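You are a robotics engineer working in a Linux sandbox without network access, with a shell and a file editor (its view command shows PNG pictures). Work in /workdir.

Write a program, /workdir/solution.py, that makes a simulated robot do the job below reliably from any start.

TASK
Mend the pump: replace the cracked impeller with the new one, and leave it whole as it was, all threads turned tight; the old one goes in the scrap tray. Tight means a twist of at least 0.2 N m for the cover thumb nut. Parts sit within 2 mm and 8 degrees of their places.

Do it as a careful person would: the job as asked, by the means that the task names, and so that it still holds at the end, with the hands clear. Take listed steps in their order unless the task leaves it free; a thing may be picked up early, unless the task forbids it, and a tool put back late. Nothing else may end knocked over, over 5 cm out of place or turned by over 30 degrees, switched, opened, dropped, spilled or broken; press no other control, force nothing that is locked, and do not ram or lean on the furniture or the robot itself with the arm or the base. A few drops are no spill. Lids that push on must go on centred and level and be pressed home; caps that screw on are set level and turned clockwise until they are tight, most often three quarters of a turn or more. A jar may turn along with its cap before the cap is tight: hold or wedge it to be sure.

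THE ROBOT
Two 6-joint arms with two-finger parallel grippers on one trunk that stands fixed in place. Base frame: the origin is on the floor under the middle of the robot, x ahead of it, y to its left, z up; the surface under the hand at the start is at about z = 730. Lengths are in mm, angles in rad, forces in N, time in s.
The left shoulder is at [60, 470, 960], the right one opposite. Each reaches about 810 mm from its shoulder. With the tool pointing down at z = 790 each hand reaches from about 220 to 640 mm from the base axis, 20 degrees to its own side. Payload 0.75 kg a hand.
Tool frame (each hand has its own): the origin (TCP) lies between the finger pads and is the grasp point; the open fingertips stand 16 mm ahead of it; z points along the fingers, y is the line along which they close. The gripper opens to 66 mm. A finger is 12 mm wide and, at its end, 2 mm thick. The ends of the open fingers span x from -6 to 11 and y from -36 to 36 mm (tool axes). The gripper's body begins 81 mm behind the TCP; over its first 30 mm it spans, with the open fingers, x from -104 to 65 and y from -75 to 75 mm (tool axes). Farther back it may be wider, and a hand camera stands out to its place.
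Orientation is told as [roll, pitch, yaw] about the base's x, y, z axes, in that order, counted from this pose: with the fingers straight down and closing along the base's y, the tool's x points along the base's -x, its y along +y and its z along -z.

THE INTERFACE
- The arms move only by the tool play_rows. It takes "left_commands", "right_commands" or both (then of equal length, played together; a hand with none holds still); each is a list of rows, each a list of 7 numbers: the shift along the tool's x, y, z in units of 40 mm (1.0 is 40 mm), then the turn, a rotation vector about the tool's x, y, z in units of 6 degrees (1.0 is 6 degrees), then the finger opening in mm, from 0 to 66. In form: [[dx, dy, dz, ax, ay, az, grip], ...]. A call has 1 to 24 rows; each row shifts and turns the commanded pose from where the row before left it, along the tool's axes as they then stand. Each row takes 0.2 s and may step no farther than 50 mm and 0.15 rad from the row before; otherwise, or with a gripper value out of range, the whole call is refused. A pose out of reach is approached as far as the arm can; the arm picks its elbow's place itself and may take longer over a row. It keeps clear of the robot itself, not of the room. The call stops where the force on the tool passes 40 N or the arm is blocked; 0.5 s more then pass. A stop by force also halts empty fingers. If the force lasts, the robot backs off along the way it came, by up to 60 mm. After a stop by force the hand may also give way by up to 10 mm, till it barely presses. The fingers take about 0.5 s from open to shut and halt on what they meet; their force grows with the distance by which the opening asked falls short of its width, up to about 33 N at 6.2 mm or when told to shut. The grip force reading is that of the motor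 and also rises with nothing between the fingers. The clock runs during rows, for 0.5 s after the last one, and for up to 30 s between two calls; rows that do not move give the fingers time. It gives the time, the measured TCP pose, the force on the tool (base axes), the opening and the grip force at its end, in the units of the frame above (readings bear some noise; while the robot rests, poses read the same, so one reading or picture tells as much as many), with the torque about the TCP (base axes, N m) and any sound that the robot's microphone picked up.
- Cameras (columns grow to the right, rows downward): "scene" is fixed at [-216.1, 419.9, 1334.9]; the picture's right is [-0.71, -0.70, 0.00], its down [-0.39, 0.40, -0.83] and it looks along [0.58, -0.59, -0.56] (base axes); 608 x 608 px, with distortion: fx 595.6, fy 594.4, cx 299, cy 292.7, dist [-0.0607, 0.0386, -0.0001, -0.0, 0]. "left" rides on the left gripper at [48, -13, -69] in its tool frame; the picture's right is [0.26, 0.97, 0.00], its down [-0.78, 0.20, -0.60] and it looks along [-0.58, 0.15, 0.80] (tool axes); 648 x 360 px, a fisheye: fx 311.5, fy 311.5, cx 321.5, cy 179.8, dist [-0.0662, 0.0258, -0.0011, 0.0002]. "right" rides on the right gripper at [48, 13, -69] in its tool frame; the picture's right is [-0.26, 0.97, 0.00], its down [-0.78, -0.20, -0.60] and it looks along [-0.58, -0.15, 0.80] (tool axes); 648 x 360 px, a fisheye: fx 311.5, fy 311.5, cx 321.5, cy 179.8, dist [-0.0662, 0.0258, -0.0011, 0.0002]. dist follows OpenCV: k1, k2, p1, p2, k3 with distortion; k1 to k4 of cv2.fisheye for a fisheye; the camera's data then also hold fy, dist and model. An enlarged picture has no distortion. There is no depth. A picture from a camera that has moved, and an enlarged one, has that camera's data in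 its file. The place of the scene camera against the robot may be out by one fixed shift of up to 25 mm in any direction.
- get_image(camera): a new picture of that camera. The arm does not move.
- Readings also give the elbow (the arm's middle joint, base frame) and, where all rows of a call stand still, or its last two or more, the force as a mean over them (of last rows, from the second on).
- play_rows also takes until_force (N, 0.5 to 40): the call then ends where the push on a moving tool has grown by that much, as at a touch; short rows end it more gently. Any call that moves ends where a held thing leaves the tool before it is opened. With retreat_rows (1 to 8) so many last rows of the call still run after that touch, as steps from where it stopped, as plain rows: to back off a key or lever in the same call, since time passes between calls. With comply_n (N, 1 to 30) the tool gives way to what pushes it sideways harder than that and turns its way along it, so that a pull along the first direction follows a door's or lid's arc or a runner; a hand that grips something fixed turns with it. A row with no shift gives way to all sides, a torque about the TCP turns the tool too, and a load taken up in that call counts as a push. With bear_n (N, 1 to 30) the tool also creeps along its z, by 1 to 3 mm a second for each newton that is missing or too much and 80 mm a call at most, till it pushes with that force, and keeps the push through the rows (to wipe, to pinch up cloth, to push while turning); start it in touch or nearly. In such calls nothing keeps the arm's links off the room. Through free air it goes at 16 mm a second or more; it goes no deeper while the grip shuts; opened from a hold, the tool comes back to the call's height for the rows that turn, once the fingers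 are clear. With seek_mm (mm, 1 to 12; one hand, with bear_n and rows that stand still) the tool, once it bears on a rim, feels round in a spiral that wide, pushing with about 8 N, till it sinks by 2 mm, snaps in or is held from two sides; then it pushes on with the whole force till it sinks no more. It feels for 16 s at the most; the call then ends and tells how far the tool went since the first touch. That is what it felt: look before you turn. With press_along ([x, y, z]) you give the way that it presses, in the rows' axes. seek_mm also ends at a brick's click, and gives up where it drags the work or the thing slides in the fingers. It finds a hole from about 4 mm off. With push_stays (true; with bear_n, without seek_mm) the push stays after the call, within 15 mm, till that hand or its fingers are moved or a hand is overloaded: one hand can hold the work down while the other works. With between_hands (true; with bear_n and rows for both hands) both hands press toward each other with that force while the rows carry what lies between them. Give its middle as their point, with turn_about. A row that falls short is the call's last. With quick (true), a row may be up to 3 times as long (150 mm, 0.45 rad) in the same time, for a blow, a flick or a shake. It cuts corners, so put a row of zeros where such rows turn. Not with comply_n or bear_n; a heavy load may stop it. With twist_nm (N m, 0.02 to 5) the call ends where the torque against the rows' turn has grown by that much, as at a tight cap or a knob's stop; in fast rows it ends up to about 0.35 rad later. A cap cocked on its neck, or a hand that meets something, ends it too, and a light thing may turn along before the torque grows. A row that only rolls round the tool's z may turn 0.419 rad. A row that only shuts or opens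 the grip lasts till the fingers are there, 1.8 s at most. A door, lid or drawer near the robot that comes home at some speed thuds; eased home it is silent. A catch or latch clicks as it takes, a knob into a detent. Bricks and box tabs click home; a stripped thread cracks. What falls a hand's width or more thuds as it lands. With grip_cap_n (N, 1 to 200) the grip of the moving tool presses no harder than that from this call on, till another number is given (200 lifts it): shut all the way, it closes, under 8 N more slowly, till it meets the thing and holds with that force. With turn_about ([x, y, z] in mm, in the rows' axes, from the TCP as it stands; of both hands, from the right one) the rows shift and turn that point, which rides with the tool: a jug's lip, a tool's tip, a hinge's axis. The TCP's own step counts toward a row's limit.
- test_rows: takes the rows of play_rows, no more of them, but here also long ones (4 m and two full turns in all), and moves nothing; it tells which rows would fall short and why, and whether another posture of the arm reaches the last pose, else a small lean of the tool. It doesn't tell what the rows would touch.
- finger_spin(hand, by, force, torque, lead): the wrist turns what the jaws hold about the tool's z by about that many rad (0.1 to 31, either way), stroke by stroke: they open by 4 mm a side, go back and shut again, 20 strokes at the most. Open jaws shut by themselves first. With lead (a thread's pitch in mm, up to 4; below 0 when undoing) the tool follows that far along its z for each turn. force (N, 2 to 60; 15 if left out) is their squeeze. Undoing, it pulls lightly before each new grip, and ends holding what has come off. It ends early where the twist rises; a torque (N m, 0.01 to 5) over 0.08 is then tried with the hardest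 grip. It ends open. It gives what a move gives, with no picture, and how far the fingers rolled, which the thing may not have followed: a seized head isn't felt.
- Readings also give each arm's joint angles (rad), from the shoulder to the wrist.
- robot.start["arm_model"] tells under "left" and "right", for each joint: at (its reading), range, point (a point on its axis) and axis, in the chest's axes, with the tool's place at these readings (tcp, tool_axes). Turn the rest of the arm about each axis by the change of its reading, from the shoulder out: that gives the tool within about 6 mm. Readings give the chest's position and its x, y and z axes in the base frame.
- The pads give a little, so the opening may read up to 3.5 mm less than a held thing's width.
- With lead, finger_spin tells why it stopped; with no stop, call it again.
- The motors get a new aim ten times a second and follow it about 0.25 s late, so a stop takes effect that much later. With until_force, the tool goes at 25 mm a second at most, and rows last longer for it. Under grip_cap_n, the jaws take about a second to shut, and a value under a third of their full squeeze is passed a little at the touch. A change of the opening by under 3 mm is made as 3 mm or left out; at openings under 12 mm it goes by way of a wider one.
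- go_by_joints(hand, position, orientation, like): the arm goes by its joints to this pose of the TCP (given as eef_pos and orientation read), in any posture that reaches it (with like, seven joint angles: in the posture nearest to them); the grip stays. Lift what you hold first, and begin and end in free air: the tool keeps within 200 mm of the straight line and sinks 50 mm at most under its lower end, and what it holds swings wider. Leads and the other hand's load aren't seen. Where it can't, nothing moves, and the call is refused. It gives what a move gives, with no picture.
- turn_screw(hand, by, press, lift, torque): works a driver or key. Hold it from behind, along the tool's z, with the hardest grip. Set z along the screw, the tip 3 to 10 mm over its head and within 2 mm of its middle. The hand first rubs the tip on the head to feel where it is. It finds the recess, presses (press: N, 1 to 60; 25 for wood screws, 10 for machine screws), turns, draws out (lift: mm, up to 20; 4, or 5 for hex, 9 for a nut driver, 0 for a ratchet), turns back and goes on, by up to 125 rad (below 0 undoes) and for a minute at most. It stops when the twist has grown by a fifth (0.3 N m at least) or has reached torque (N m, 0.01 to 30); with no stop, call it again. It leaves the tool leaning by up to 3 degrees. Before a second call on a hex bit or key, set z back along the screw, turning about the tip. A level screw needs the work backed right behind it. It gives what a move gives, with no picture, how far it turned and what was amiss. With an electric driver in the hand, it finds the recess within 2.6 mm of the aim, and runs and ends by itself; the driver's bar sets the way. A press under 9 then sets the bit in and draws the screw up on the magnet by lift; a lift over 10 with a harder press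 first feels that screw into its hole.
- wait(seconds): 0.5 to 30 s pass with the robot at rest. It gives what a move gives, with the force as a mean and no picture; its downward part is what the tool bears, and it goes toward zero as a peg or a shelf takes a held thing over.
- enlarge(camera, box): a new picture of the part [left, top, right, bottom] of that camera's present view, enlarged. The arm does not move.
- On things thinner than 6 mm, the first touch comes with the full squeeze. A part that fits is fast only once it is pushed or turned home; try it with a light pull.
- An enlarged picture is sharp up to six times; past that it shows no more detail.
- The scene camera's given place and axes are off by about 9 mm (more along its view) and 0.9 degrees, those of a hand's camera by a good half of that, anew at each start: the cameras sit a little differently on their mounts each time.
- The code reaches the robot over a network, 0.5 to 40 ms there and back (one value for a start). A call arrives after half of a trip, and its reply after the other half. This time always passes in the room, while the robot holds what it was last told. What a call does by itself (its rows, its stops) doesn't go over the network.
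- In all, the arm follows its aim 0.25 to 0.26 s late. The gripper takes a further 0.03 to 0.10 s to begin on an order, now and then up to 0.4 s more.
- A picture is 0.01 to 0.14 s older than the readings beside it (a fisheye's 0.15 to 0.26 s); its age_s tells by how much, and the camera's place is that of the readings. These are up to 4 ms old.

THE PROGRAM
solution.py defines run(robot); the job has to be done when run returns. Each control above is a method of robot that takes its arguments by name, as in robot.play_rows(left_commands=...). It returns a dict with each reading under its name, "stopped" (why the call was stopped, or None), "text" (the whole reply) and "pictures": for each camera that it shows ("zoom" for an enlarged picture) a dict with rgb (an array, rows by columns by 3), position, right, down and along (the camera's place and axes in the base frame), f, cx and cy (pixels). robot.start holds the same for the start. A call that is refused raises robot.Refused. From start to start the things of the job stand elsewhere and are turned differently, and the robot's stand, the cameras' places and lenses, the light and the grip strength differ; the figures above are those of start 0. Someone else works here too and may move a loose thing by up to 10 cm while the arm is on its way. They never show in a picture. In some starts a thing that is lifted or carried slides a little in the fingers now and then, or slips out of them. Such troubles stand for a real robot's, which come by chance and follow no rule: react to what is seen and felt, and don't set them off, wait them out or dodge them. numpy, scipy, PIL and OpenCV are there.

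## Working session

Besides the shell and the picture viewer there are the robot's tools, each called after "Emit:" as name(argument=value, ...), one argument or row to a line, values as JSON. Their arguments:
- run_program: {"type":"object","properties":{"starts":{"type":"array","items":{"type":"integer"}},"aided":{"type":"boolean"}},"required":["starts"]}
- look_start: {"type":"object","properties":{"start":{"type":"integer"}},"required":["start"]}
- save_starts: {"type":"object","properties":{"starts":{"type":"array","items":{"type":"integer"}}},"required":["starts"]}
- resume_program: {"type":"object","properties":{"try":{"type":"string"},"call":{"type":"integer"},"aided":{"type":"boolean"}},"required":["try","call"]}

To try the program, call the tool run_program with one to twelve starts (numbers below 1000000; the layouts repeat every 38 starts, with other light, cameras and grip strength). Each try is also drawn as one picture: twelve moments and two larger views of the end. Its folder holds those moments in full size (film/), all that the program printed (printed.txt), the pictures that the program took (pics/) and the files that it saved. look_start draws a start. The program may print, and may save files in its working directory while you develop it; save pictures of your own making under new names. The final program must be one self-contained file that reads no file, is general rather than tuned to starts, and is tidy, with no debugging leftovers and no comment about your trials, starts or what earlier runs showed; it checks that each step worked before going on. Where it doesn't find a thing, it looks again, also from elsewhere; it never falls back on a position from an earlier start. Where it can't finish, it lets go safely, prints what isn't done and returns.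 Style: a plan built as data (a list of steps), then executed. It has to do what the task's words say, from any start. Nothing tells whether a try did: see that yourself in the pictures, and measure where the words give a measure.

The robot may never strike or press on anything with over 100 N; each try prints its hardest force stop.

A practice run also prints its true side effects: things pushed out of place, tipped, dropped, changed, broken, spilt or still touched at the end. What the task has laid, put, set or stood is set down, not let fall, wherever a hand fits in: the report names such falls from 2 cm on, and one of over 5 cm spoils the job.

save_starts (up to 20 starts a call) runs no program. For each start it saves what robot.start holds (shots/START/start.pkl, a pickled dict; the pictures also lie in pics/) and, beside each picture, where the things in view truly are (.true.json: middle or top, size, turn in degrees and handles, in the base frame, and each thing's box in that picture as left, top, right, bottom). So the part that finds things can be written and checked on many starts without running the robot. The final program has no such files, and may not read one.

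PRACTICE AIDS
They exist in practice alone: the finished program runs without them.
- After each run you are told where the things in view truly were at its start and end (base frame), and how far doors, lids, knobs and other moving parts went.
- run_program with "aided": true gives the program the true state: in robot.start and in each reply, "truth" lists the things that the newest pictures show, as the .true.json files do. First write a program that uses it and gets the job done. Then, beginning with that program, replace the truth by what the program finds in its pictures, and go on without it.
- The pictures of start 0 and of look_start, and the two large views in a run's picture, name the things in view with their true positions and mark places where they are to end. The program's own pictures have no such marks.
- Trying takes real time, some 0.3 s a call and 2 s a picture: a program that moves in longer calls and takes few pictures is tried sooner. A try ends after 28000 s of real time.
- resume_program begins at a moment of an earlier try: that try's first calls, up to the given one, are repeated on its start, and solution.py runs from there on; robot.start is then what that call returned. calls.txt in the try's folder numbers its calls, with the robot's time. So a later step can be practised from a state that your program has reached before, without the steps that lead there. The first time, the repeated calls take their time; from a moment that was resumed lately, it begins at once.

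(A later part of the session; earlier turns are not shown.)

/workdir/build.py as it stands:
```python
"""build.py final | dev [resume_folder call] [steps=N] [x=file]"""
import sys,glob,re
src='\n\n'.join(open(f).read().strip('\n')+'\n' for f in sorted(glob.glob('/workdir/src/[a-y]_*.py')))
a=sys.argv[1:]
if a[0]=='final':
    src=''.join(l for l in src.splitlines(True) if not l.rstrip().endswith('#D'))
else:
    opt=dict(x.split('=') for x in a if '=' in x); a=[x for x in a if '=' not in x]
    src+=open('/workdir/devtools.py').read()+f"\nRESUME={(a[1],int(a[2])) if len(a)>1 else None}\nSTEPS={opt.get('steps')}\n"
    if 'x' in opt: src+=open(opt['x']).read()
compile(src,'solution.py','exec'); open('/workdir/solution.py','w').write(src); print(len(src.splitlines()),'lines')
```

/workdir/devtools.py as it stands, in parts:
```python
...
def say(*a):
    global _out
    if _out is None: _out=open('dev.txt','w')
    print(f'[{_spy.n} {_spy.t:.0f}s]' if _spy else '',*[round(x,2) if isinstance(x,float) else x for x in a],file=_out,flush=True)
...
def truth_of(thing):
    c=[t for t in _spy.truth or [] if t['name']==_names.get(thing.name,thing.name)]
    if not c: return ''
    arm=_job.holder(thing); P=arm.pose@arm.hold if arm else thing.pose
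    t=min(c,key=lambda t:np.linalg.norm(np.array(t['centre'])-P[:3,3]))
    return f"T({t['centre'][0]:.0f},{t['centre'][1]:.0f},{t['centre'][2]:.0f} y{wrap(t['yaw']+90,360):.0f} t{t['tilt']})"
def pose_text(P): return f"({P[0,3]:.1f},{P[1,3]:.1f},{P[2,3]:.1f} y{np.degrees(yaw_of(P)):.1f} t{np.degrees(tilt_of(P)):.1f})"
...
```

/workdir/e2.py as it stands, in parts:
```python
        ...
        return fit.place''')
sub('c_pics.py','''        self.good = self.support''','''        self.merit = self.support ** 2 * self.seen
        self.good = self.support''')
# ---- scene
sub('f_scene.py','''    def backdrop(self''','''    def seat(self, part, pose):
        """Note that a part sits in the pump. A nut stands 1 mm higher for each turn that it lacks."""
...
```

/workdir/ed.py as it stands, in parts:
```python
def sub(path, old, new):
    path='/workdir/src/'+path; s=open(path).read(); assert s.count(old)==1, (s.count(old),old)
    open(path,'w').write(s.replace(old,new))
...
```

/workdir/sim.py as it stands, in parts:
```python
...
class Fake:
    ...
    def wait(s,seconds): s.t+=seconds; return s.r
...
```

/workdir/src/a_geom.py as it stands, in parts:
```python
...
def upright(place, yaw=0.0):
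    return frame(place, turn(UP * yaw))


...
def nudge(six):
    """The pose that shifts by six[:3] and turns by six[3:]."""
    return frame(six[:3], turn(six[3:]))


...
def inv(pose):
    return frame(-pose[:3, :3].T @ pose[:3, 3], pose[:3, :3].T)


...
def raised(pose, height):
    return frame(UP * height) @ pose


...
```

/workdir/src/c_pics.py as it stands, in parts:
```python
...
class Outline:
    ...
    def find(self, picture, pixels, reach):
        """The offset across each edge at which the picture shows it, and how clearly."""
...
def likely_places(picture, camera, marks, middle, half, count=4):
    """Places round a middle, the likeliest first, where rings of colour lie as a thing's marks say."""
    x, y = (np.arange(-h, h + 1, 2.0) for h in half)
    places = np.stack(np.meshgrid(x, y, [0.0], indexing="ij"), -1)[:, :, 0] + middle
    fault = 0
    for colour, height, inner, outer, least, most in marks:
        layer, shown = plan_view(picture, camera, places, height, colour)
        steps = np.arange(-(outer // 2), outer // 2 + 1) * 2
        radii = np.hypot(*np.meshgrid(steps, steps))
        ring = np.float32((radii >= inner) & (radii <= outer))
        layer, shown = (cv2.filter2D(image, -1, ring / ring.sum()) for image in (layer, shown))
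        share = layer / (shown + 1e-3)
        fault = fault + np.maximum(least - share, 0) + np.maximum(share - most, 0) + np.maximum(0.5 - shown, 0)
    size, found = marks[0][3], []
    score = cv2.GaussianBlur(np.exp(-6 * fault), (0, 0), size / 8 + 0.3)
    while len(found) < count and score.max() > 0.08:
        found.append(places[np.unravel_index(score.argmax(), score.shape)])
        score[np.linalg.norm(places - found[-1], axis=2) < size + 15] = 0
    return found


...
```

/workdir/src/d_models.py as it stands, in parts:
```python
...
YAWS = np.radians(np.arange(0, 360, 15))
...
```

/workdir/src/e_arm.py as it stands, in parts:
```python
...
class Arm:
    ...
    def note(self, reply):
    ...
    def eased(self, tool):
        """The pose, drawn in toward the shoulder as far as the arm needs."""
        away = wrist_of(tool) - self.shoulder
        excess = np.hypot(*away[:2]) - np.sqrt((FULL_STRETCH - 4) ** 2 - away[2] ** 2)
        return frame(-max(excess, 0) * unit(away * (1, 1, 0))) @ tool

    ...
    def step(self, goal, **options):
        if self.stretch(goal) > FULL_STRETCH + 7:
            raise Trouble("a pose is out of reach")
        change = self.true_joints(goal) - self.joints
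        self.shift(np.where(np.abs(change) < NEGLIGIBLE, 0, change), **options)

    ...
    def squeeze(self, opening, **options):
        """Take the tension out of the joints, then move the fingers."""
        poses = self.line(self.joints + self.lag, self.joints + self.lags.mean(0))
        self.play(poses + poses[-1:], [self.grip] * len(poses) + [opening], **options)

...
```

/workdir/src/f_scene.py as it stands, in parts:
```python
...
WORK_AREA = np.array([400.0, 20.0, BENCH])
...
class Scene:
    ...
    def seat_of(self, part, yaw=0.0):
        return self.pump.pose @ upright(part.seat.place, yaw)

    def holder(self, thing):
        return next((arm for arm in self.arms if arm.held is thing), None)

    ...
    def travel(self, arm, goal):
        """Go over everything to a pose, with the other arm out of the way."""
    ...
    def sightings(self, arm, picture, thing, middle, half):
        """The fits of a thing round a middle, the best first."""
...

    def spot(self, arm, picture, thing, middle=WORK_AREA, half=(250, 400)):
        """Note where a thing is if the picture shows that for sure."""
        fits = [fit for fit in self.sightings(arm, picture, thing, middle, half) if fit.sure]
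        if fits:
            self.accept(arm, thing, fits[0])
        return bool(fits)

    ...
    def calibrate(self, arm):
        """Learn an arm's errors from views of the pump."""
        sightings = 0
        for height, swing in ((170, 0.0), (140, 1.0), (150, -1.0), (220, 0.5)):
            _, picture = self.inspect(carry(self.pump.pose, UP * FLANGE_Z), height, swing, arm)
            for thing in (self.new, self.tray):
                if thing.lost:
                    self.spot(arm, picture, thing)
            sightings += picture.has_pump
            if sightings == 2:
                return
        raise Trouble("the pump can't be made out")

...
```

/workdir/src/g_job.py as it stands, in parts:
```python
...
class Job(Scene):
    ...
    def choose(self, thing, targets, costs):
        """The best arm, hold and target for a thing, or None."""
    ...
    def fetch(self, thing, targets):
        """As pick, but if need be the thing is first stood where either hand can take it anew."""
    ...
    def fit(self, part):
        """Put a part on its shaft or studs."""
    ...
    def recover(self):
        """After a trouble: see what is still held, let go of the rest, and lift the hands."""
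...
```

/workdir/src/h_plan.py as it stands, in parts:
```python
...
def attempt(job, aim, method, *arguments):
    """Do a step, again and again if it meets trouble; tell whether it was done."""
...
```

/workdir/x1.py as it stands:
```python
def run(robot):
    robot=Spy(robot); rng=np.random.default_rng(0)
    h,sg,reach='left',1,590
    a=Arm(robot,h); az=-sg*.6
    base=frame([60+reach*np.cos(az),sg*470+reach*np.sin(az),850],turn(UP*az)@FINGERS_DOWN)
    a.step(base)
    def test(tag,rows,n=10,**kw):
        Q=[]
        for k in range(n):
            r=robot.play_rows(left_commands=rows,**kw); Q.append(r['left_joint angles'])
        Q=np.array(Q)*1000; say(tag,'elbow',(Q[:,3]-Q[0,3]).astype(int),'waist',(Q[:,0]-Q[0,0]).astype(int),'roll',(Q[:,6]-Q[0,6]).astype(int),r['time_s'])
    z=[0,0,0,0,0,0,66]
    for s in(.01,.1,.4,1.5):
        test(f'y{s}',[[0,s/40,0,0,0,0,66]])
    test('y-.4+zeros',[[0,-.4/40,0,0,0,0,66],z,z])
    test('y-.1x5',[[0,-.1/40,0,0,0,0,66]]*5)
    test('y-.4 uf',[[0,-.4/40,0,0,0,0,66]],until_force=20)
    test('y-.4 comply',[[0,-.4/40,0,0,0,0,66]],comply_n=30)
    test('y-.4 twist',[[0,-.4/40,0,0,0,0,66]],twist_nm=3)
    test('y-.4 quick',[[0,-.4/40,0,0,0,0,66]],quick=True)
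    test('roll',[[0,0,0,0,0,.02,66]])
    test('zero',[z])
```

```bash
cd /workdir && head -30 runs/029_start58/dev.txt | cut -c1-200; echo; grep -vE "settled" runs/029_start55/dev.txt | cut -c1-175 | sed -n 12,90p
```

```text
[0 0s] mount left 0.95 [ 45.77 -14.31 -67.76]
[0 0s] mount right 0.97 [ 48.67  10.44 -70.88]
[0 0s] r spot pump [650. -90. 730.] no 0.22/274 arm [ 8.2  0.8  3.1  0.2  1.2 -0.4] (660.6,-90.8,729.6 y62.5 t0.1) 
[0 0s] r spot pump [650.  42. 730.] no 0.13/271 arm [ 5.3 -4.8  0.4  1.4  0.1  0.5] (659.7,44.2,729.8 y71.0 t0.2) 
[4 11s] l spot pump [488. 108. 730.] OK 0.86/329 arm [ 2.9  4.5 -2.8 -0.4 -0.9 -0.1] (495.7,101.4,730.1 y-1.1 t0.0) 
[4 11s] l spot pump [650.  42. 730.] no 0.16/209 arm [-3.7  2.3 -2.4 -0.1 -1.1 -1.6] (647.4,39.2,729.9 y24.4 t0.2) 
[11 24s] r spot pump [ 650. -100.  730.] no 0.22/353 arm [ 9.4  1.3 -1.4 -0.6  1.1 -0.1] (661.0,-97.1,729.6 y-37.5 t0.1) 
[11 24s] r spot pump [650.  32. 730.] no 0.20/149 arm [  2.7 -10.2  -2.3   1.5  -0.1   1.7] (652.6,42.8,729.4 y71.2 t0.1) 
[11 24s] r spot pump [464. 304. 730.] no 0.12/187 arm [-3.7  1.5 -3.1 -0.6 -1.   1.1] (460.8,303.3,729.8 y-27.8 t0.0) 
[11 24s] r spot pump [468.  80. 730.] no 0.18/236 arm [ 5.1  0.8 -3.8  0.1  0.3 -1.2] (473.7,80.7,729.9 y-82.7 t0.0) 
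[15 37s] l spot pump [478.  98. 730.] OK 0.83/338 arm [ 7.1 -1.3 -6.  -0.2 -0.7  0.2] (492.4,94.1,730.3 y-1.4 t0.0) 
[15 37s] l spot pump [650.  44. 730.] no 0.23/230 arm [-2.8  1.  -2.9  0.4 -1.4 -0.9] (649.4,40.3,729.9 y64.0 t0.1) 
[15 37s] l spot pump [ 650. -208.  730.] no 0.22/95 arm [-0.9  4.6  1.5 -0.8  0.1 -1.5] (646.6,-211.3,729.9 y-37.1 t0.1) 
[15 37s] l spot pump [594. -74. 730.] no 0.19/225 arm [-2.  -2.7 -1.2  0.3 -0.2  0.9] (593.0,-69.9,730.0 y30.0 t0.0) 
[22 55s] r spot pump [514. 116. 730.] OK 0.88/270 arm [-2.1  4.3 -0.8 -1.1  1.5  0.6] (505.2,109.5,730.2 y1.1 t0.0) 
[22 55s] r spot pump [480.  80. 730.] OK 0.88/272 arm [14.8 -1.  -4.  -1.   2.4  0.6] (488.7,92.9,728.9 y1.2 t0.3) 
[22 55s] r spot pump [650. -92. 730.] no 0.25/234 arm [ 6.5  7.3  1.9 -1.3  0.7 -1. ] (662.1,-94.1,729.5 y-60.8 t0.0) 
[22 55s] r spot pump [408. 376. 730.] no 0.00/0 arm [0. 0. 0. 0. 0. 0.] (408.0,376.0,730.0 y0.0 t0.0) 
[29 72s] l spot pump [494.  96. 730.] OK 0.85/621 arm [ 0.5  1.1 -1.5 -1.3  0.6  0.6] (499.7,96.8,730.1 y-1.7 t0.0) 
[29 72s] l spot pump [ 564. -156.  730.] no 0.13/230 arm [-3.3  2.4 -2.9 -0.8 -1.4 -0.6] (562.4,-157.1,729.9 y2.2 t0.0) 
[29 72s] l spot pump [ 600. -190.  730.] no 0.21/177 arm [-5.   5.1 -6.3 -1.5 -1.4 -1. ] (596.9,-188.3,729.6 y-80.5 t0.1) 
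[33 87s] r spot pump [496.  92. 730.] OK 0.87/326 arm [-1.3  5.3 -4.7 -1.4 -2.   1. ] (493.2,100.2,730.2 y0.3 t0.0) 
[33 87s] r spot pump [ 650. -104.  730.] no 0.18/503 arm [ 1.4  3.9  3.2 -1.4  0.7 -0.2] (651.4,-104.8,729.9 y-31.2 t0.0) 
[33 87s] r spot pump [494.  42. 730.] no 0.16/301 arm [-3.   2.6  4.7 -0.9 -0.1 -0.5] (498.2,37.3,729.9 y77.4 t0.0) 
[37 101s] l spot pump [490.  96. 730.] OK 0.88/434 arm [-1.  -2.4 -3.4 -0.6  0.3  0.3] (497.5,93.9,730.1 y-1.4 t0.0) 
[37 101s] l spot pump [448. 122. 730.] no 0.24/544 arm [-0.2 -9.8 -0.7  5.4  0.8  0.2] (440.3,129.7,730.2 y89.5 t0.1) 
[37 101s] l spot pump [612. -58. 730.] no 0.17/191 arm [-1.3 -1.1  0.2 -0.2  0.2  1.6] (617.5,-57.0,730.0 y-69.0 t0.0) 
[41 116s] r spot pump [476.  52. 730.] no 0.33/169 arm [ 9.8  9.9 -1.3 -0.7  2.1 -0.4] (482.2,67.6,729.1 y-81.4 t0.4) 
[41 116s] r spot pump [240. 144. 730.] no 0.18/271 arm [ 3.9 -1.9  2.9 -0.1  0.6  1. ] (234.3,144.9,729.9 y1.3 t0.0) 
[41 116s] r spot pump [510.  88. 730.] no 0.48/160 arm [ 2.4 -4.  -0.6 -0.2  0.1  1.6] (499.7,87.1,730.0 y92.4 t0.0) 

[7 16s] r spot scrap tray [388.  82. 730.] no 0.25/80 arm [-0.  0.  0.  0.  0. -0.] (388.2,98.9,730.0 y-0.5 t0.0) T(440,95,741 y0 t0)
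[7 16s] r spot scrap tray [494. 102. 730.] no 0.05/72 arm [ 0. -0.  0. -0. -0. -0.] (493.5,95.0,730.0 y-3.6 t0.0) T(440,95,741 y0 t0)
[10 24s] r pump OK 0.85/582 arm [-0.6 -0.8  0.4 -0.4  0.2  0. ]  
[10 24s] r spot new impeller [ 472. -222.  730.] OK 0.82/127 arm [ 0.  0. -0.  0. -0.  0.] (473.1,-225.9,730.0 y33.0 t0.0) T(480,-230,752 y93 t0)
[10 24s] r spot new impeller [650. -94. 730.] no 0.15/120 arm [-0. -0.  0. -0.  0. -0.] (653.3,-105.8,730.0 y29.3 t0.0) T(480,-230,752 y93 t0)
[10 24s] r spot new impeller [ 596. -176.  730.] no 0.21/123 arm [-0. -0.  0. -0.  0. -0.] (605.3,-190.5,730.0 y1.8 t0.0) T(480,-230,752 y93 t0)
[10 24s] r spot new impeller [ 562. -188.  730.] no 0.17/82 arm [-0. -0. -0. -0.  0. -0.] (558.0,-193.9,730.0 y32.0 t0.0) T(480,-230,752 y93 t0)
[10 24s] r spot scrap tray [466.  98. 730.] no 0.29/87 arm [-0. -0. -0. -0.  0. -0.] (466.0,98.3,730.0 y-1.5 t0.0) T(440,95,741 y0 t0)
[10 24s] r spot scrap tray [466. 156. 730.] no 0.30/51 arm [ 0. -0. -0. -0. -0.  0.] (442.5,149.4,730.0 y89.8 t0.0) T(440,95,741 y0 t0)
[10 24s] r spot scrap tray [442.  46. 730.] no 0.45/57 arm [ 0.  0.  0.  0. -0.  0.] (441.8,52.9,730.0 y88.9 t0.0) T(440,95,741 y0 t0)
[14 35s] l pump OK 0.90/632 arm [ 7.7 -1.4  1.1  1.1  0.8  1. ]  
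[14 35s] l spot scrap tray [450. 100. 730.] OK 0.59/119 arm [ 0.  0.  0.  0. -0.  0.] (442.5,110.3,730.0 y90.4 t0.0) T(440,95,741 y0 t0)
[14 35s] l spot scrap tray [496. 134. 730.] no 0.11/140 arm [ 0. -0. -0. -0.  0. -0.] (497.8,121.0,730.0 y0.0 t0.0) T(440,95,741 y0 t0)
[14 35s] l spot scrap tray [502.  76. 730.] no 0.40/142 arm [-0.   0.1  0.1  0.  -0.   0. ] (497.8,100.7,730.0 y-0.3 t0.0) T(440,95,741 y0 t0)
[14 35s] l spot scrap tray [398.  76. 730.] no 0.28/98 arm [-0. -0.  0.  0.  0. -0.] (402.7,82.3,730.0 y90.2 t0.0) T(440,95,741 y0 t0)
[17 42s] l pump OK 0.92/550 arm [-0.5  0.5  0.5  0.1  0.2  0.1]  
[17 42s] DONE find the pump, the new impeller and the scrap tray cpu 21.25
[21 50s] r pump OK 0.95/463 arm [-0.3 -0.2 -0.1 -0.1 -0.1 -0.1]  
[24 53s] r pump OK 0.92/521 arm [-0.3 -0.2  0.  -0.2 -0.  -0.1]  
[28 59s] grip left thumb nut F=[8.5, 12.2, 8.7] M=[-0.39, 0.25, -0.03] open=24.4 ff=33.0 lag=[  0. -11.  11.   7.  -9.   0.]
[29 62s] stroke 0.22 -0.05 T(450,-1,822 y78 t0) F=[-9.0, -9.0, 0.1] M=[0.07, -0.37, -0.05] open=24.4 ff=33.1 lag=[-5. -8.  8.  8. -3. -5.]
[35 71s] grip left thumb nut F=[-6.1, -9.2, -0.1] M=[0.46, -0.09, 0.1] open=24.6 ff=33.1 lag=[  0. -11.  12.   6.  -8.  -1.]
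[36 74s] stroke 0.45 -0.04 T(450,-1,822 y160 t0) F=[-3.1, -0.1, 0.8] M=[-0.03, -0.1, -0.04] open=24.4 ff=32.9 lag=[ -7. -14.  20.   5. -14.  -6.]
[41 82s] grip left thumb nut F=[4.9, 6.8, 3.8] M=[0.05, 0.27, -0.03] open=24.9 ff=32.8 lag=[ -0. -13.  19.   5. -11.   1.]
[42 85s] stroke 0.67 -0.04 T(450,-1,823 y-119 t0) F=[3.1, 4.7, 0.6] M=[-0.18, 0.01, -0.04] open=24.9 ff=33.1 lag=[-4. -8. 15.  7. -4. -7.]
[46 91s] grip left thumb nut F=[8.0, 13.2, 7.9] M=[-0.01, 0.27, -0.05] open=24.4 ff=32.9 lag=[ -1. -11.  17.   6.  -5.   0.]
[47 94s] stroke 0.89 -0.03 T(450,-1,823 y-41 t0) F=[-1.2, 0.8, 0.3] M=[-0.12, -0.05, -0.03] open=24.4 ff=33.1 lag=[ -5. -10.  21.   8. -13.  -4.]
[54 105s] grip left thumb nut F=[5.8, 9.2, 5.9] M=[0.0, 0.37, -0.06] open=24.4 ff=32.6 lag=[ -2.  -9.  16.   7. -11.  -4.]
[55 108s] stroke 1.11 -0.03 T(450,-1,823 y43 t0) F=[-9.5, -9.3, 0.5] M=[0.04, -0.02, -0.03] open=24.4 ff=33.0 lag=[-5. -3.  9.  7. -6. -9.]
[58 113s] grip left thumb nut F=[-4.7, -8.4, 2.2] M=[0.19, 0.05, 0.02] open=24.9 ff=33.1 lag=[  0. -13.  25.   7. -19.   1.]
[59 116s] stroke 1.34 -0.04 T(450,-1,823 y124 t0) F=[-10.1, -11.2, -0.6] M=[0.09, 0.01, -0.04] open=24.9 ff=33.1 lag=[ -8.  -7.  21.  10. -14. -15.]
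[65 125s] grip left thumb nut F=[-6.9, -10.0, -0.3] M=[0.3, -0.05, 0.06] open=24.6 ff=33.0 lag=[ -0. -12.  20.   7. -14.  -4.]
[66 128s] stroke 1.56 -0.02 T(450,-1,824 y-157 t0) F=[-12.4, -12.2, -0.6] M=[0.15, -0.29, -0.02] open=24.6 ff=33.1 lag=[-7. -5. 10. 11. -5. -8.]
[74 139s] grip left thumb nut F=[6.8, 10.0, 6.9] M=[-0.16, 0.3, -0.01] open=24.1 ff=33.8 lag=[ -1. -13.  18.   9. -12.  -4.]
[75 143s] stroke 1.78 -0.06 T(450,-1,824 y-75 t0) F=[-3.5, -3.1, -0.3] M=[-0.03, -0.08, -0.06] open=24.1 ff=33.3 lag=[ -4.  -9.  14.  14.  -5. -11.]
[80 150s] grip left thumb nut F=[1.2, 3.0, 3.0] M=[0.11, 0.02, -0.01] open=24.6 ff=33.3 lag=[ -1. -11.  14.   9.  -8.  -3.]
[81 154s] stroke 2.01 -0.03 T(450,-1,824 y8 t0) F=[2.4, 3.6, -0.6] M=[-0.23, 0.0, -0.03] open=24.6 ff=33.8 lag=[-3. -7.  9. 11. -3. -7.]
[86 161s] grip left thumb nut F=[2.2, 2.0, 1.2] M=[0.11, 0.16, 0.0] open=24.9 ff=33.2 lag=[ -1. -13.  16.  10.  -9.  -1.]
[87 164s] stroke 2.23 -0.06 T(450,-1,824 y87 t0) F=[2.2, 4.0, 1.0] M=[0.06, -0.14, -0.06] open=24.9 ff=32.9 lag=[ -5. -11.  14.  10.  -2. -12.]
[93 173s] grip left thumb nut F=[-6.1, -10.0, 0.3] M=[0.3, -0.24, 0.06] open=24.1 ff=32.8 lag=[  1. -13.  19.  10. -15.  -2.]
[94 176s] stroke 2.45 -0.04 T(450,-1,824 y166 t0) F=[5.1, 8.7, 0.2] M=[-0.3, 0.04, -0.04] open=24.4 ff=33.1 lag=[-5. -7.  9.  8.  0. -8.]
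[99 184s] grip left thumb nut F=[9.3, 13.9, 7.7] M=[-0.32, 0.24, -0.06] open=24.6 ff=33.2 lag=[ -1. -11.   7.  12.  -2.  -2.]
[100 187s] stroke 2.67 -0.05 T(450,-1,825 y-113 t0) F=[-10.2, -10.2, 0.1] M=[0.07, -0.23, -0.05] open=24.6 ff=32.9 lag=[-4. -7.  2. 11. -0. -8.]
[105 194s] grip left thumb nut F=[4.0, 7.8, 3.0] M=[-0.25, 0.12, -0.02] open=24.9 ff=33.2 lag=[-1. -9. -0.  9.  2.  0.]
[106 198s] stroke 2.9 -0.02 T(450,-1,825 y-34 t0) F=[-1.8, -1.1, 0.8] M=[0.03, -0.21, -0.02] open=24.6 ff=32.6 lag=[ -6. -10.   4.  10.  -5.  -6.]
[110 204s] grip left thumb nut F=[8.1, 12.1, 7.1] M=[-0.32, 0.2, -0.02] open=24.1 ff=32.9 lag=[ -0. -11.   6.  10.  -3.   1.]
[111 207s] stroke 3.12 -0.04 T(450,-1,825 y46 t0) F=[-7.3, -6.4, -1.0] M=[0.04, -0.34, -0.04] open=24.1 ff=32.9 lag=[-5. -8.  2. 11. -0. -7.]
[114 213s] grip left thumb nut F=[-0.1, 2.0, 2.6] M=[-0.11, 0.06, -0.05] open=24.6 ff=33.2 lag=[ -1. -12.   5.  13.   0.  -1.]
[115 216s] stroke 3.34 -0.05 T(450,-1,825 y127 t0) F=[-1.4, 0.9, -0.8] M=[0.06, -0.09, -0.05] open=24.6 ff=32.7 lag=[-6. -8. -1. 10.  1. -7.]
[120 224s] grip left thumb nut F=[6.8, 11.4, 6.3] M=[-0.27, 0.19, -0.03] open=24.4 ff=33.1 lag=[  0. -12.   9.  10.  -7.   1.]
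[121 227s] stroke 3.57 -0.06 T(450,-1,826 y-162 t0) F=[-4.9, -3.1, -0.5] M=[0.1, -0.3, -0.06] open=24.4 ff=32.8 lag=[ -5.  -4.  -6.  11.   8. -10.]
[126 235s] grip left thumb nut F=[6.6, 13.2, 5.0] M=[-0.3, 0.17, -0.09] open=24.4 ff=32.8 lag=[ -1. -10.   2.   4.  -1.   2.]
[127 238s] stroke 3.79 -0.02 T(450,-1,826 y-77 t0) F=[-2.1, 0.5, -0.6] M=[0.0, -0.08, -0.02] open=24.4 ff=33.1 lag=[-6. -6. -6.  8.  5. -8.]
[133 246s] grip left thumb nut F=[7.5, 11.4, 4.0] M=[-0.26, 0.11, -0.05] open=24.9 ff=33.0 lag=[  1. -10.   2.   7.  -2.   0.]
[134 250s] stroke 4.01 -0.03 T(450,-1,826 y3 t0) F=[-2.4, -0.6, 0.1] M=[-0.02, -0.03, -0.03] open=24.9 ff=33.0 lag=[-4. -8.  0. 10.  1. -6.]
[139 257s] grip left thumb nut F=[3.9, 6.3, 2.1] M=[-0.18, 0.11, -0.06] open=24.6 ff=33.1 lag=[ -0. -12.   5.   9.  -3.   0.]
[140 260s] stroke 4.23 -0.02 T(450,-1,826 y82 t0) F=[-2.7, -0.1, -0.5] M=[0.07, -0.19, -0.02] open=24.4 ff=33.6 lag=[ -7. -11.   4.  10.   1.  -7.]
[143 266s] grip left thumb nut F=[0.1, 2.8, 0.0] M=[-0.1, -0.01, 0.02] open=24.1 ff=33.6 lag=[-0. -9. -1.  5.  1.  1.]
[144 269s] stroke 4.46 -0.02 T(450,-1,826 y164 t0) F=[-2.8, -0.8, 0.6] M=[-0.15, -0.01, -0.02] open=24.1 ff=33.2 lag=[ -3. -10.   2.   9.  -2.  -7.]
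[148 276s] grip left thumb nut F=[-10.6, -13.6, -0.4] M=[0.26, -0.19, 0.05] open=24.9 ff=33.1 lag=[ 0. -9.  3.  6. -3. -2.]
[149 279s] stroke 4.68 -0.06 T(450,-1,827 y-115 t0) F=[-7.0, -6.2, -0.4] M=[0.03, -0.08, -0.06] open=24.9 ff=33.2 lag=[ -5.  -8.   2.  10.  -2. -12.]
[155 287s] grip left thumb nut F=[-4.0, -4.7, 0.7] M=[0.17, -0.14, 0.06] open=24.6 ff=32.9 lag=[  0. -12.   7.   7.  -2.   2.]
[156 291s] stroke 4.9 -0.04 T(450,-1,827 y-37 t0) F=[-5.7, -3.6, -0.7] M=[0.15, -0.27, -0.04] open=24.4 ff=32.7 lag=[-6. -9.  4.  7.  2. -3.]
[161 298s] grip left thumb nut F=[-4.6, -5.0, 0.7] M=[-0.08, -0.02, 0.03] open=24.1 ff=32.7 lag=[ -0. -14.  10.   3.  -6.   6.]
[162 302s] stroke 5.12 -0.09 T(450,-1,827 y45 t0) F=[-8.7, -8.1, -0.7] M=[0.19, -0.22, -0.09] open=24.1 ff=32.9 lag=[ -5. -12.   8.  12.   3.  -9.]
[167 309s] grip left thumb nut F=[-6.2, -8.1, 0.5] M=[0.16, -0.23, 0.04] open=24.6 ff=32.5 lag=[  2. -12.   3.   5.  -7.   4.]
[168 312s] stroke 5.35 -0.05 T(450,-1,827 y127 t0) F=[-9.2, -7.8, 0.3] M=[0.08, -0.12, -0.05] open=24.6 ff=33.1 lag=[ -7. -12.   5.  10.  -3.  -8.]
[172 319s] grip left thumb nut F=[1.8, 3.5, 1.5] M=[-0.11, -0.01, 0.0] open=24.9 ff=33.1 lag=[ 0. -9. -3.  8.  3.  3.]
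[173 322s] stroke 5.57 -0.01 T(450,-1,828 y-152 t0) F=[1.9, 5.3, 0.2] M=[-0.22, -0.08, -0.01] open=24.9 ff=33.4 lag=[ -5. -12.   5.   6.  -7.   3.]
[177 329s] grip left thumb nut F=[1.3, 2.3, 2.3] M=[-0.16, 0.01, -0.04] open=24.1 ff=33.3 lag=[  0. -13.   7.   9.  -4.   2.]
[178 332s] stroke 5.79 -0.04 T(450,-1,828 y-73 t0) F=[1.0, 2.7, 0.6] M=[-0.02, -0.11, -0.04] open=24.1 ff=33.0 lag=[-6. -8. -1. 13.  3. -8.]
[181 337s] grip left thumb nut F=[-8.8, -12.0, 0.2] M=[0.11, -0.23, -0.02] open=24.6 ff=33.1 lag=[  1. -12.   7.   9.  -6.   1.]
[182 340s] stroke 6.02 0.03 T(450,-1,828 y9 t1) F=[-0.5, 2.5, -0.7] M=[0.02, -0.05, 0.03] open=24.6 ff=33.2 lag=[-6. -9.  5.  9. -0. -6.]
[187 348s] grip left thumb nut F=[0.5, 1.0, -0.7] M=[-0.07, 0.02, -0.02] open=24.9 ff=32.9 lag=[  1. -12.  -1.   8.   0.   1.]
[188 352s] stroke 6.24 -0.02 T(451,-1,831 y89 t1) F=[-6.6, -8.1, -0.9] M=[0.13, -0.1, -0.02] open=24.9 ff=33.6 lag=[  1. -11.  10.   4.  -7.   5.]
[195 362s] grip left thumb nut F=[2.9, 5.9, 4.9] M=[-0.31, 0.12, -0.03] open=24.4 ff=33.0 lag=[  1. -12.  12.  10. -11.   5.]
[196 365s] stroke 6.46 -0.04 T(450,-1,828 y104 t1) F=[-2.5, 0.3, -0.1] M=[-0.06, 0.03, -0.04] open=24.1 ff=33.4 lag=[-3. -6.  2.  8. -2. -4.]
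[197 367s] pull 3.07 T(450,-2,831 y104 t1) F=[0.6, 1.5, -6.4] M=[0.25, -0.19, 0.02] open=24.1 ff=33.4 lag=[ -1. -39.  -8.   4.  10.   7.]
[198 368s] pull 12.24 T(451,-3,841 y104 t0) F=[-4.2, -5.9, -4.2] M=[0.18, -0.1, 0.01] open=24.1 ff=33.3 lag=[  0. -43.  19.   9. -15.   6.]
```

```bash
cd /workdir && cat > e3.py <<'EOF'
from ed import *
sub('c_pics.py','''    x, y = (np.arange(-h, h + 1, 2.0) for h in half)
''','''    rim = max(mark[3] for mark in marks)
    x, y = (np.arange(-h - rim, h + rim + 1, 2.0) for h in half)
''')
sub('c_pics.py','''    while len(found) < count''','''    score[np.any(np.abs(places - middle)[..., :2] > half, 2)] = 0
    while len(found) < count''')
sub('f_scene.py','''    def spot(self, arm, picture, thing, middle=WORK_AREA, half=(250, 400)):
        """Note where a thing is if the picture shows that for sure."""
        fits = [fit for fit in self.sightings(arm, picture, thing, middle, half) if fit.sure]
''','''    def spot(self, arm, picture, thing, middle=WORK_AREA, half=(250, 400), least=0.0):
        """Note where a thing is if the picture shows that for sure."""
        fits = [fit for fit in self.sightings(arm, picture, thing, middle, half) if fit.sure and fit.support > least]
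''')
sub('f_scene.py','''                    self.spot(arm, picture, thing)
''','''                    self.spot(arm, picture, thing, least=0.75)
''')
EOF
python e3.py; ls runs/029_start55/*.pkl runs/027_start52/*.pkl runs/027_start67/*.pkl runs/027_start63/*.pkl; grep DONE runs/027_start52/dev.txt
```

```text
runs/027_start52/log.pkl
runs/027_start52/state130.pkl
runs/027_start52/state140.pkl
runs/027_start52/state164.pkl
runs/027_start52/state17.pkl
runs/027_start52/state191.pkl
runs/027_start52/state227.pkl
runs/027_start52/state258.pkl
runs/027_start52/state288.pkl
runs/027_start52/state341.pkl
runs/027_start52/state374.pkl
runs/027_start52/state442.pkl
runs/027_start52/state443.pkl
runs/027_start52/state70.pkl
runs/027_start52/state81.pkl
runs/027_start63/log.pkl
runs/027_start63/state136.pkl
runs/027_start63/state147.pkl
runs/027_start63/state17.pkl
runs/027_start63/state177.pkl
runs/027_start63/state206.pkl
runs/027_start63/state265.pkl
runs/027_start63/state302.pkl
runs/027_start63/state343.pkl
runs/027_start63/state398.pkl
runs/027_start63/state430.pkl
runs/027_start63/state485.pkl
runs/027_start63/state486.pkl
runs/027_start63/state67.pkl
runs/027_start63/state77.pkl
runs/027_start67/log.pkl
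runs/027_start67/state130.pkl
runs/027_start67/state141.pkl
runs/027_start67/state168.pkl
runs/027_start67/state17.pkl
runs/027_start67/state194.pkl
runs/027_start67/state292.pkl
runs/027_start67/state328.pkl
runs/027_start67/state361.pkl
runs/027_start67/state413.pkl
runs/027_start67/state444.pkl
runs/027_start67/state507.pkl
runs/027_start67/state508.pkl
runs/027_start67/state65.pkl
runs/027_start67/state76.pkl
runs/029_start55/log.pkl
runs/029_start55/state17.pkl
runs/029_start55/state211.pkl
runs/029_start55/state272.pkl
[17 42s] DONE find the pump, the new impeller and the scrap tray cpu 19.71
[70 142s] DONE unscrew the left thumb nut cpu 21.84
[81 160s] DONE lay the left thumb nut aside cpu 23.49
[130 254s] DONE unscrew the right thumb nut cpu 25.01
[140 269s] DONE lay the right thumb nut aside cpu 26.06
[164 300s] DONE lay the cover aside cpu 28.59
[191 340s] DONE put the cracked impeller in the scrap tray cpu 38.16
[227 392s] DONE fit the new impeller cpu 44.64
[258 431s] DONE fit the cover cpu 47.74
[288 467s] DONE set the left thumb nut on its stud cpu 50.44
[341 554s] DONE screw the left thumb nut tight cpu 51.77
[374 597s] DONE set the right thumb nut on its stud cpu 54.11
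[442 698s] DONE screw the right thumb nut tight cpu 55.86
[443 702s] DONE move the hands clear cpu 55.87
```

```bash
cd /workdir && cat > x_drop.py <<'EOF'

def drop(job, thing, pose):
    job.find(thing)
    if not job.holder(thing):
        job.fetch(thing, np.array([pose @ upright((0,0,0), yaw) for yaw in YAWS]))
    arm = job.holder(thing)
    _, _, target = job.choose(thing, np.array([pose @ upright((0,0,0), yaw) for yaw in YAWS]), 0.0) or (0,0,pose)
    job.travel(arm, target @ inv(arm.hold))
    arm.squeeze(thing.width + 14, grip_cap_n=200)
    arm.note(job.robot.wait(seconds=1.0))
    arm.step(arm.eased(raised(arm.pose, 30)))
    thing.pose, arm.held, thing.lost, thing.handled = target, None, True, True
    job.recover()
    say('DROPPED', thing, pose_text(target))
EOF
cat x_drop.py > x1.py; cat >> x1.py <<'EOF'
def experiment(job):
    rng = np.random.default_rng(1)
    nut = job.nuts[0]; nut.handled = True
    for k in range(6):
        drop(job, nut, raised(job.seat_of(nut), rng.uniform(25, 45)) @ nudge(np.r_[rng.normal(0, 3, 2), 0, rng.normal(0, .08, 2), 0]))
        ok = attempt(job, 'take off', job.take_off, nut)
        say('RESULT', ok, truth_of(nut))
        if not ok: break
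EOF
python build.py dev 027_start52 70 x=x1.py
```

```text
1729 lines
```

Emit:
resume_program(
  try="027_start52",
  call=70,
  aided=true,
)

```text
start 52: the program ran to its end; ended at 412 s after 92 calls; force stops 0; side effects: none; picture: runs/030_start52/film.png
truly, at the start (base frame, mm): new impeller middle [296.0, 128.0, 752.0], turned -105.0 degrees; pump cover middle [400.0, 95.0, 821.0], turned -90.0 degrees; cover thumb nut middle [400.0, 149.0, 822.0], turned -90.0 degrees; cover thumb nut middle [400.0, 41.0, 822.0], turned -90.0 degrees; pump scrap top [446.0, 231.0, 734.0], turned -177.0 degrees; scrap tray middle [446.0, 231.0, 741.0], turned -177.0 degrees; black lead boot middle [475.0, -331.0, 754.0], turned 0.0 degrees; leaflet middle [693.0, 2.0, 856.0], turned -94.0 degrees; red lead boot middle [475.0, -393.0, 754.0], turned 0.0 degrees; black coil lead middle [590.0, -331.0, 752.0]
truly, at the end (base frame, mm): new impeller middle [296.0, 128.0, 752.0], turned -105.0 degrees; pump cover middle [400.0, 95.0, 821.0], turned -90.0 degrees; cover thumb nut middle [400.0, 41.0, 822.0], turned -90.0 degrees; pump scrap top [446.0, 231.0, 734.0], turned -178.0 degrees; scrap tray middle [446.0, 231.0, 741.0], turned -178.0 degrees; leaflet middle [698.0, 3.0, 856.0], turned -93.0 degrees; red lead boot middle [475.0, -393.0, 754.0], turned 0.0 degrees; black lead boot middle [475.0, -331.0, 754.0], turned 0.0 degrees; red lead boot middle [475.0, -455.0, 754.0], turned 0.0 degrees; black coil lead middle [590.0, -331.0, 752.0]; red spark plug lead middle [608.0, -393.0, 750.0]
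Trying to take off: the left thumb nut is not where it was.
Trying to take off: the left thumb nut is not where it was.
Trying to take off: the left thumb nut can't be laid aside.
Trying to take off: the left thumb nut can't be laid aside.
Trying to take off: the left thumb nut can't be laid aside.
Trying to take off: the left thumb nut can't be laid aside.
Trying to take off: the left thumb nut can't be laid aside.
The pump is mended.
```

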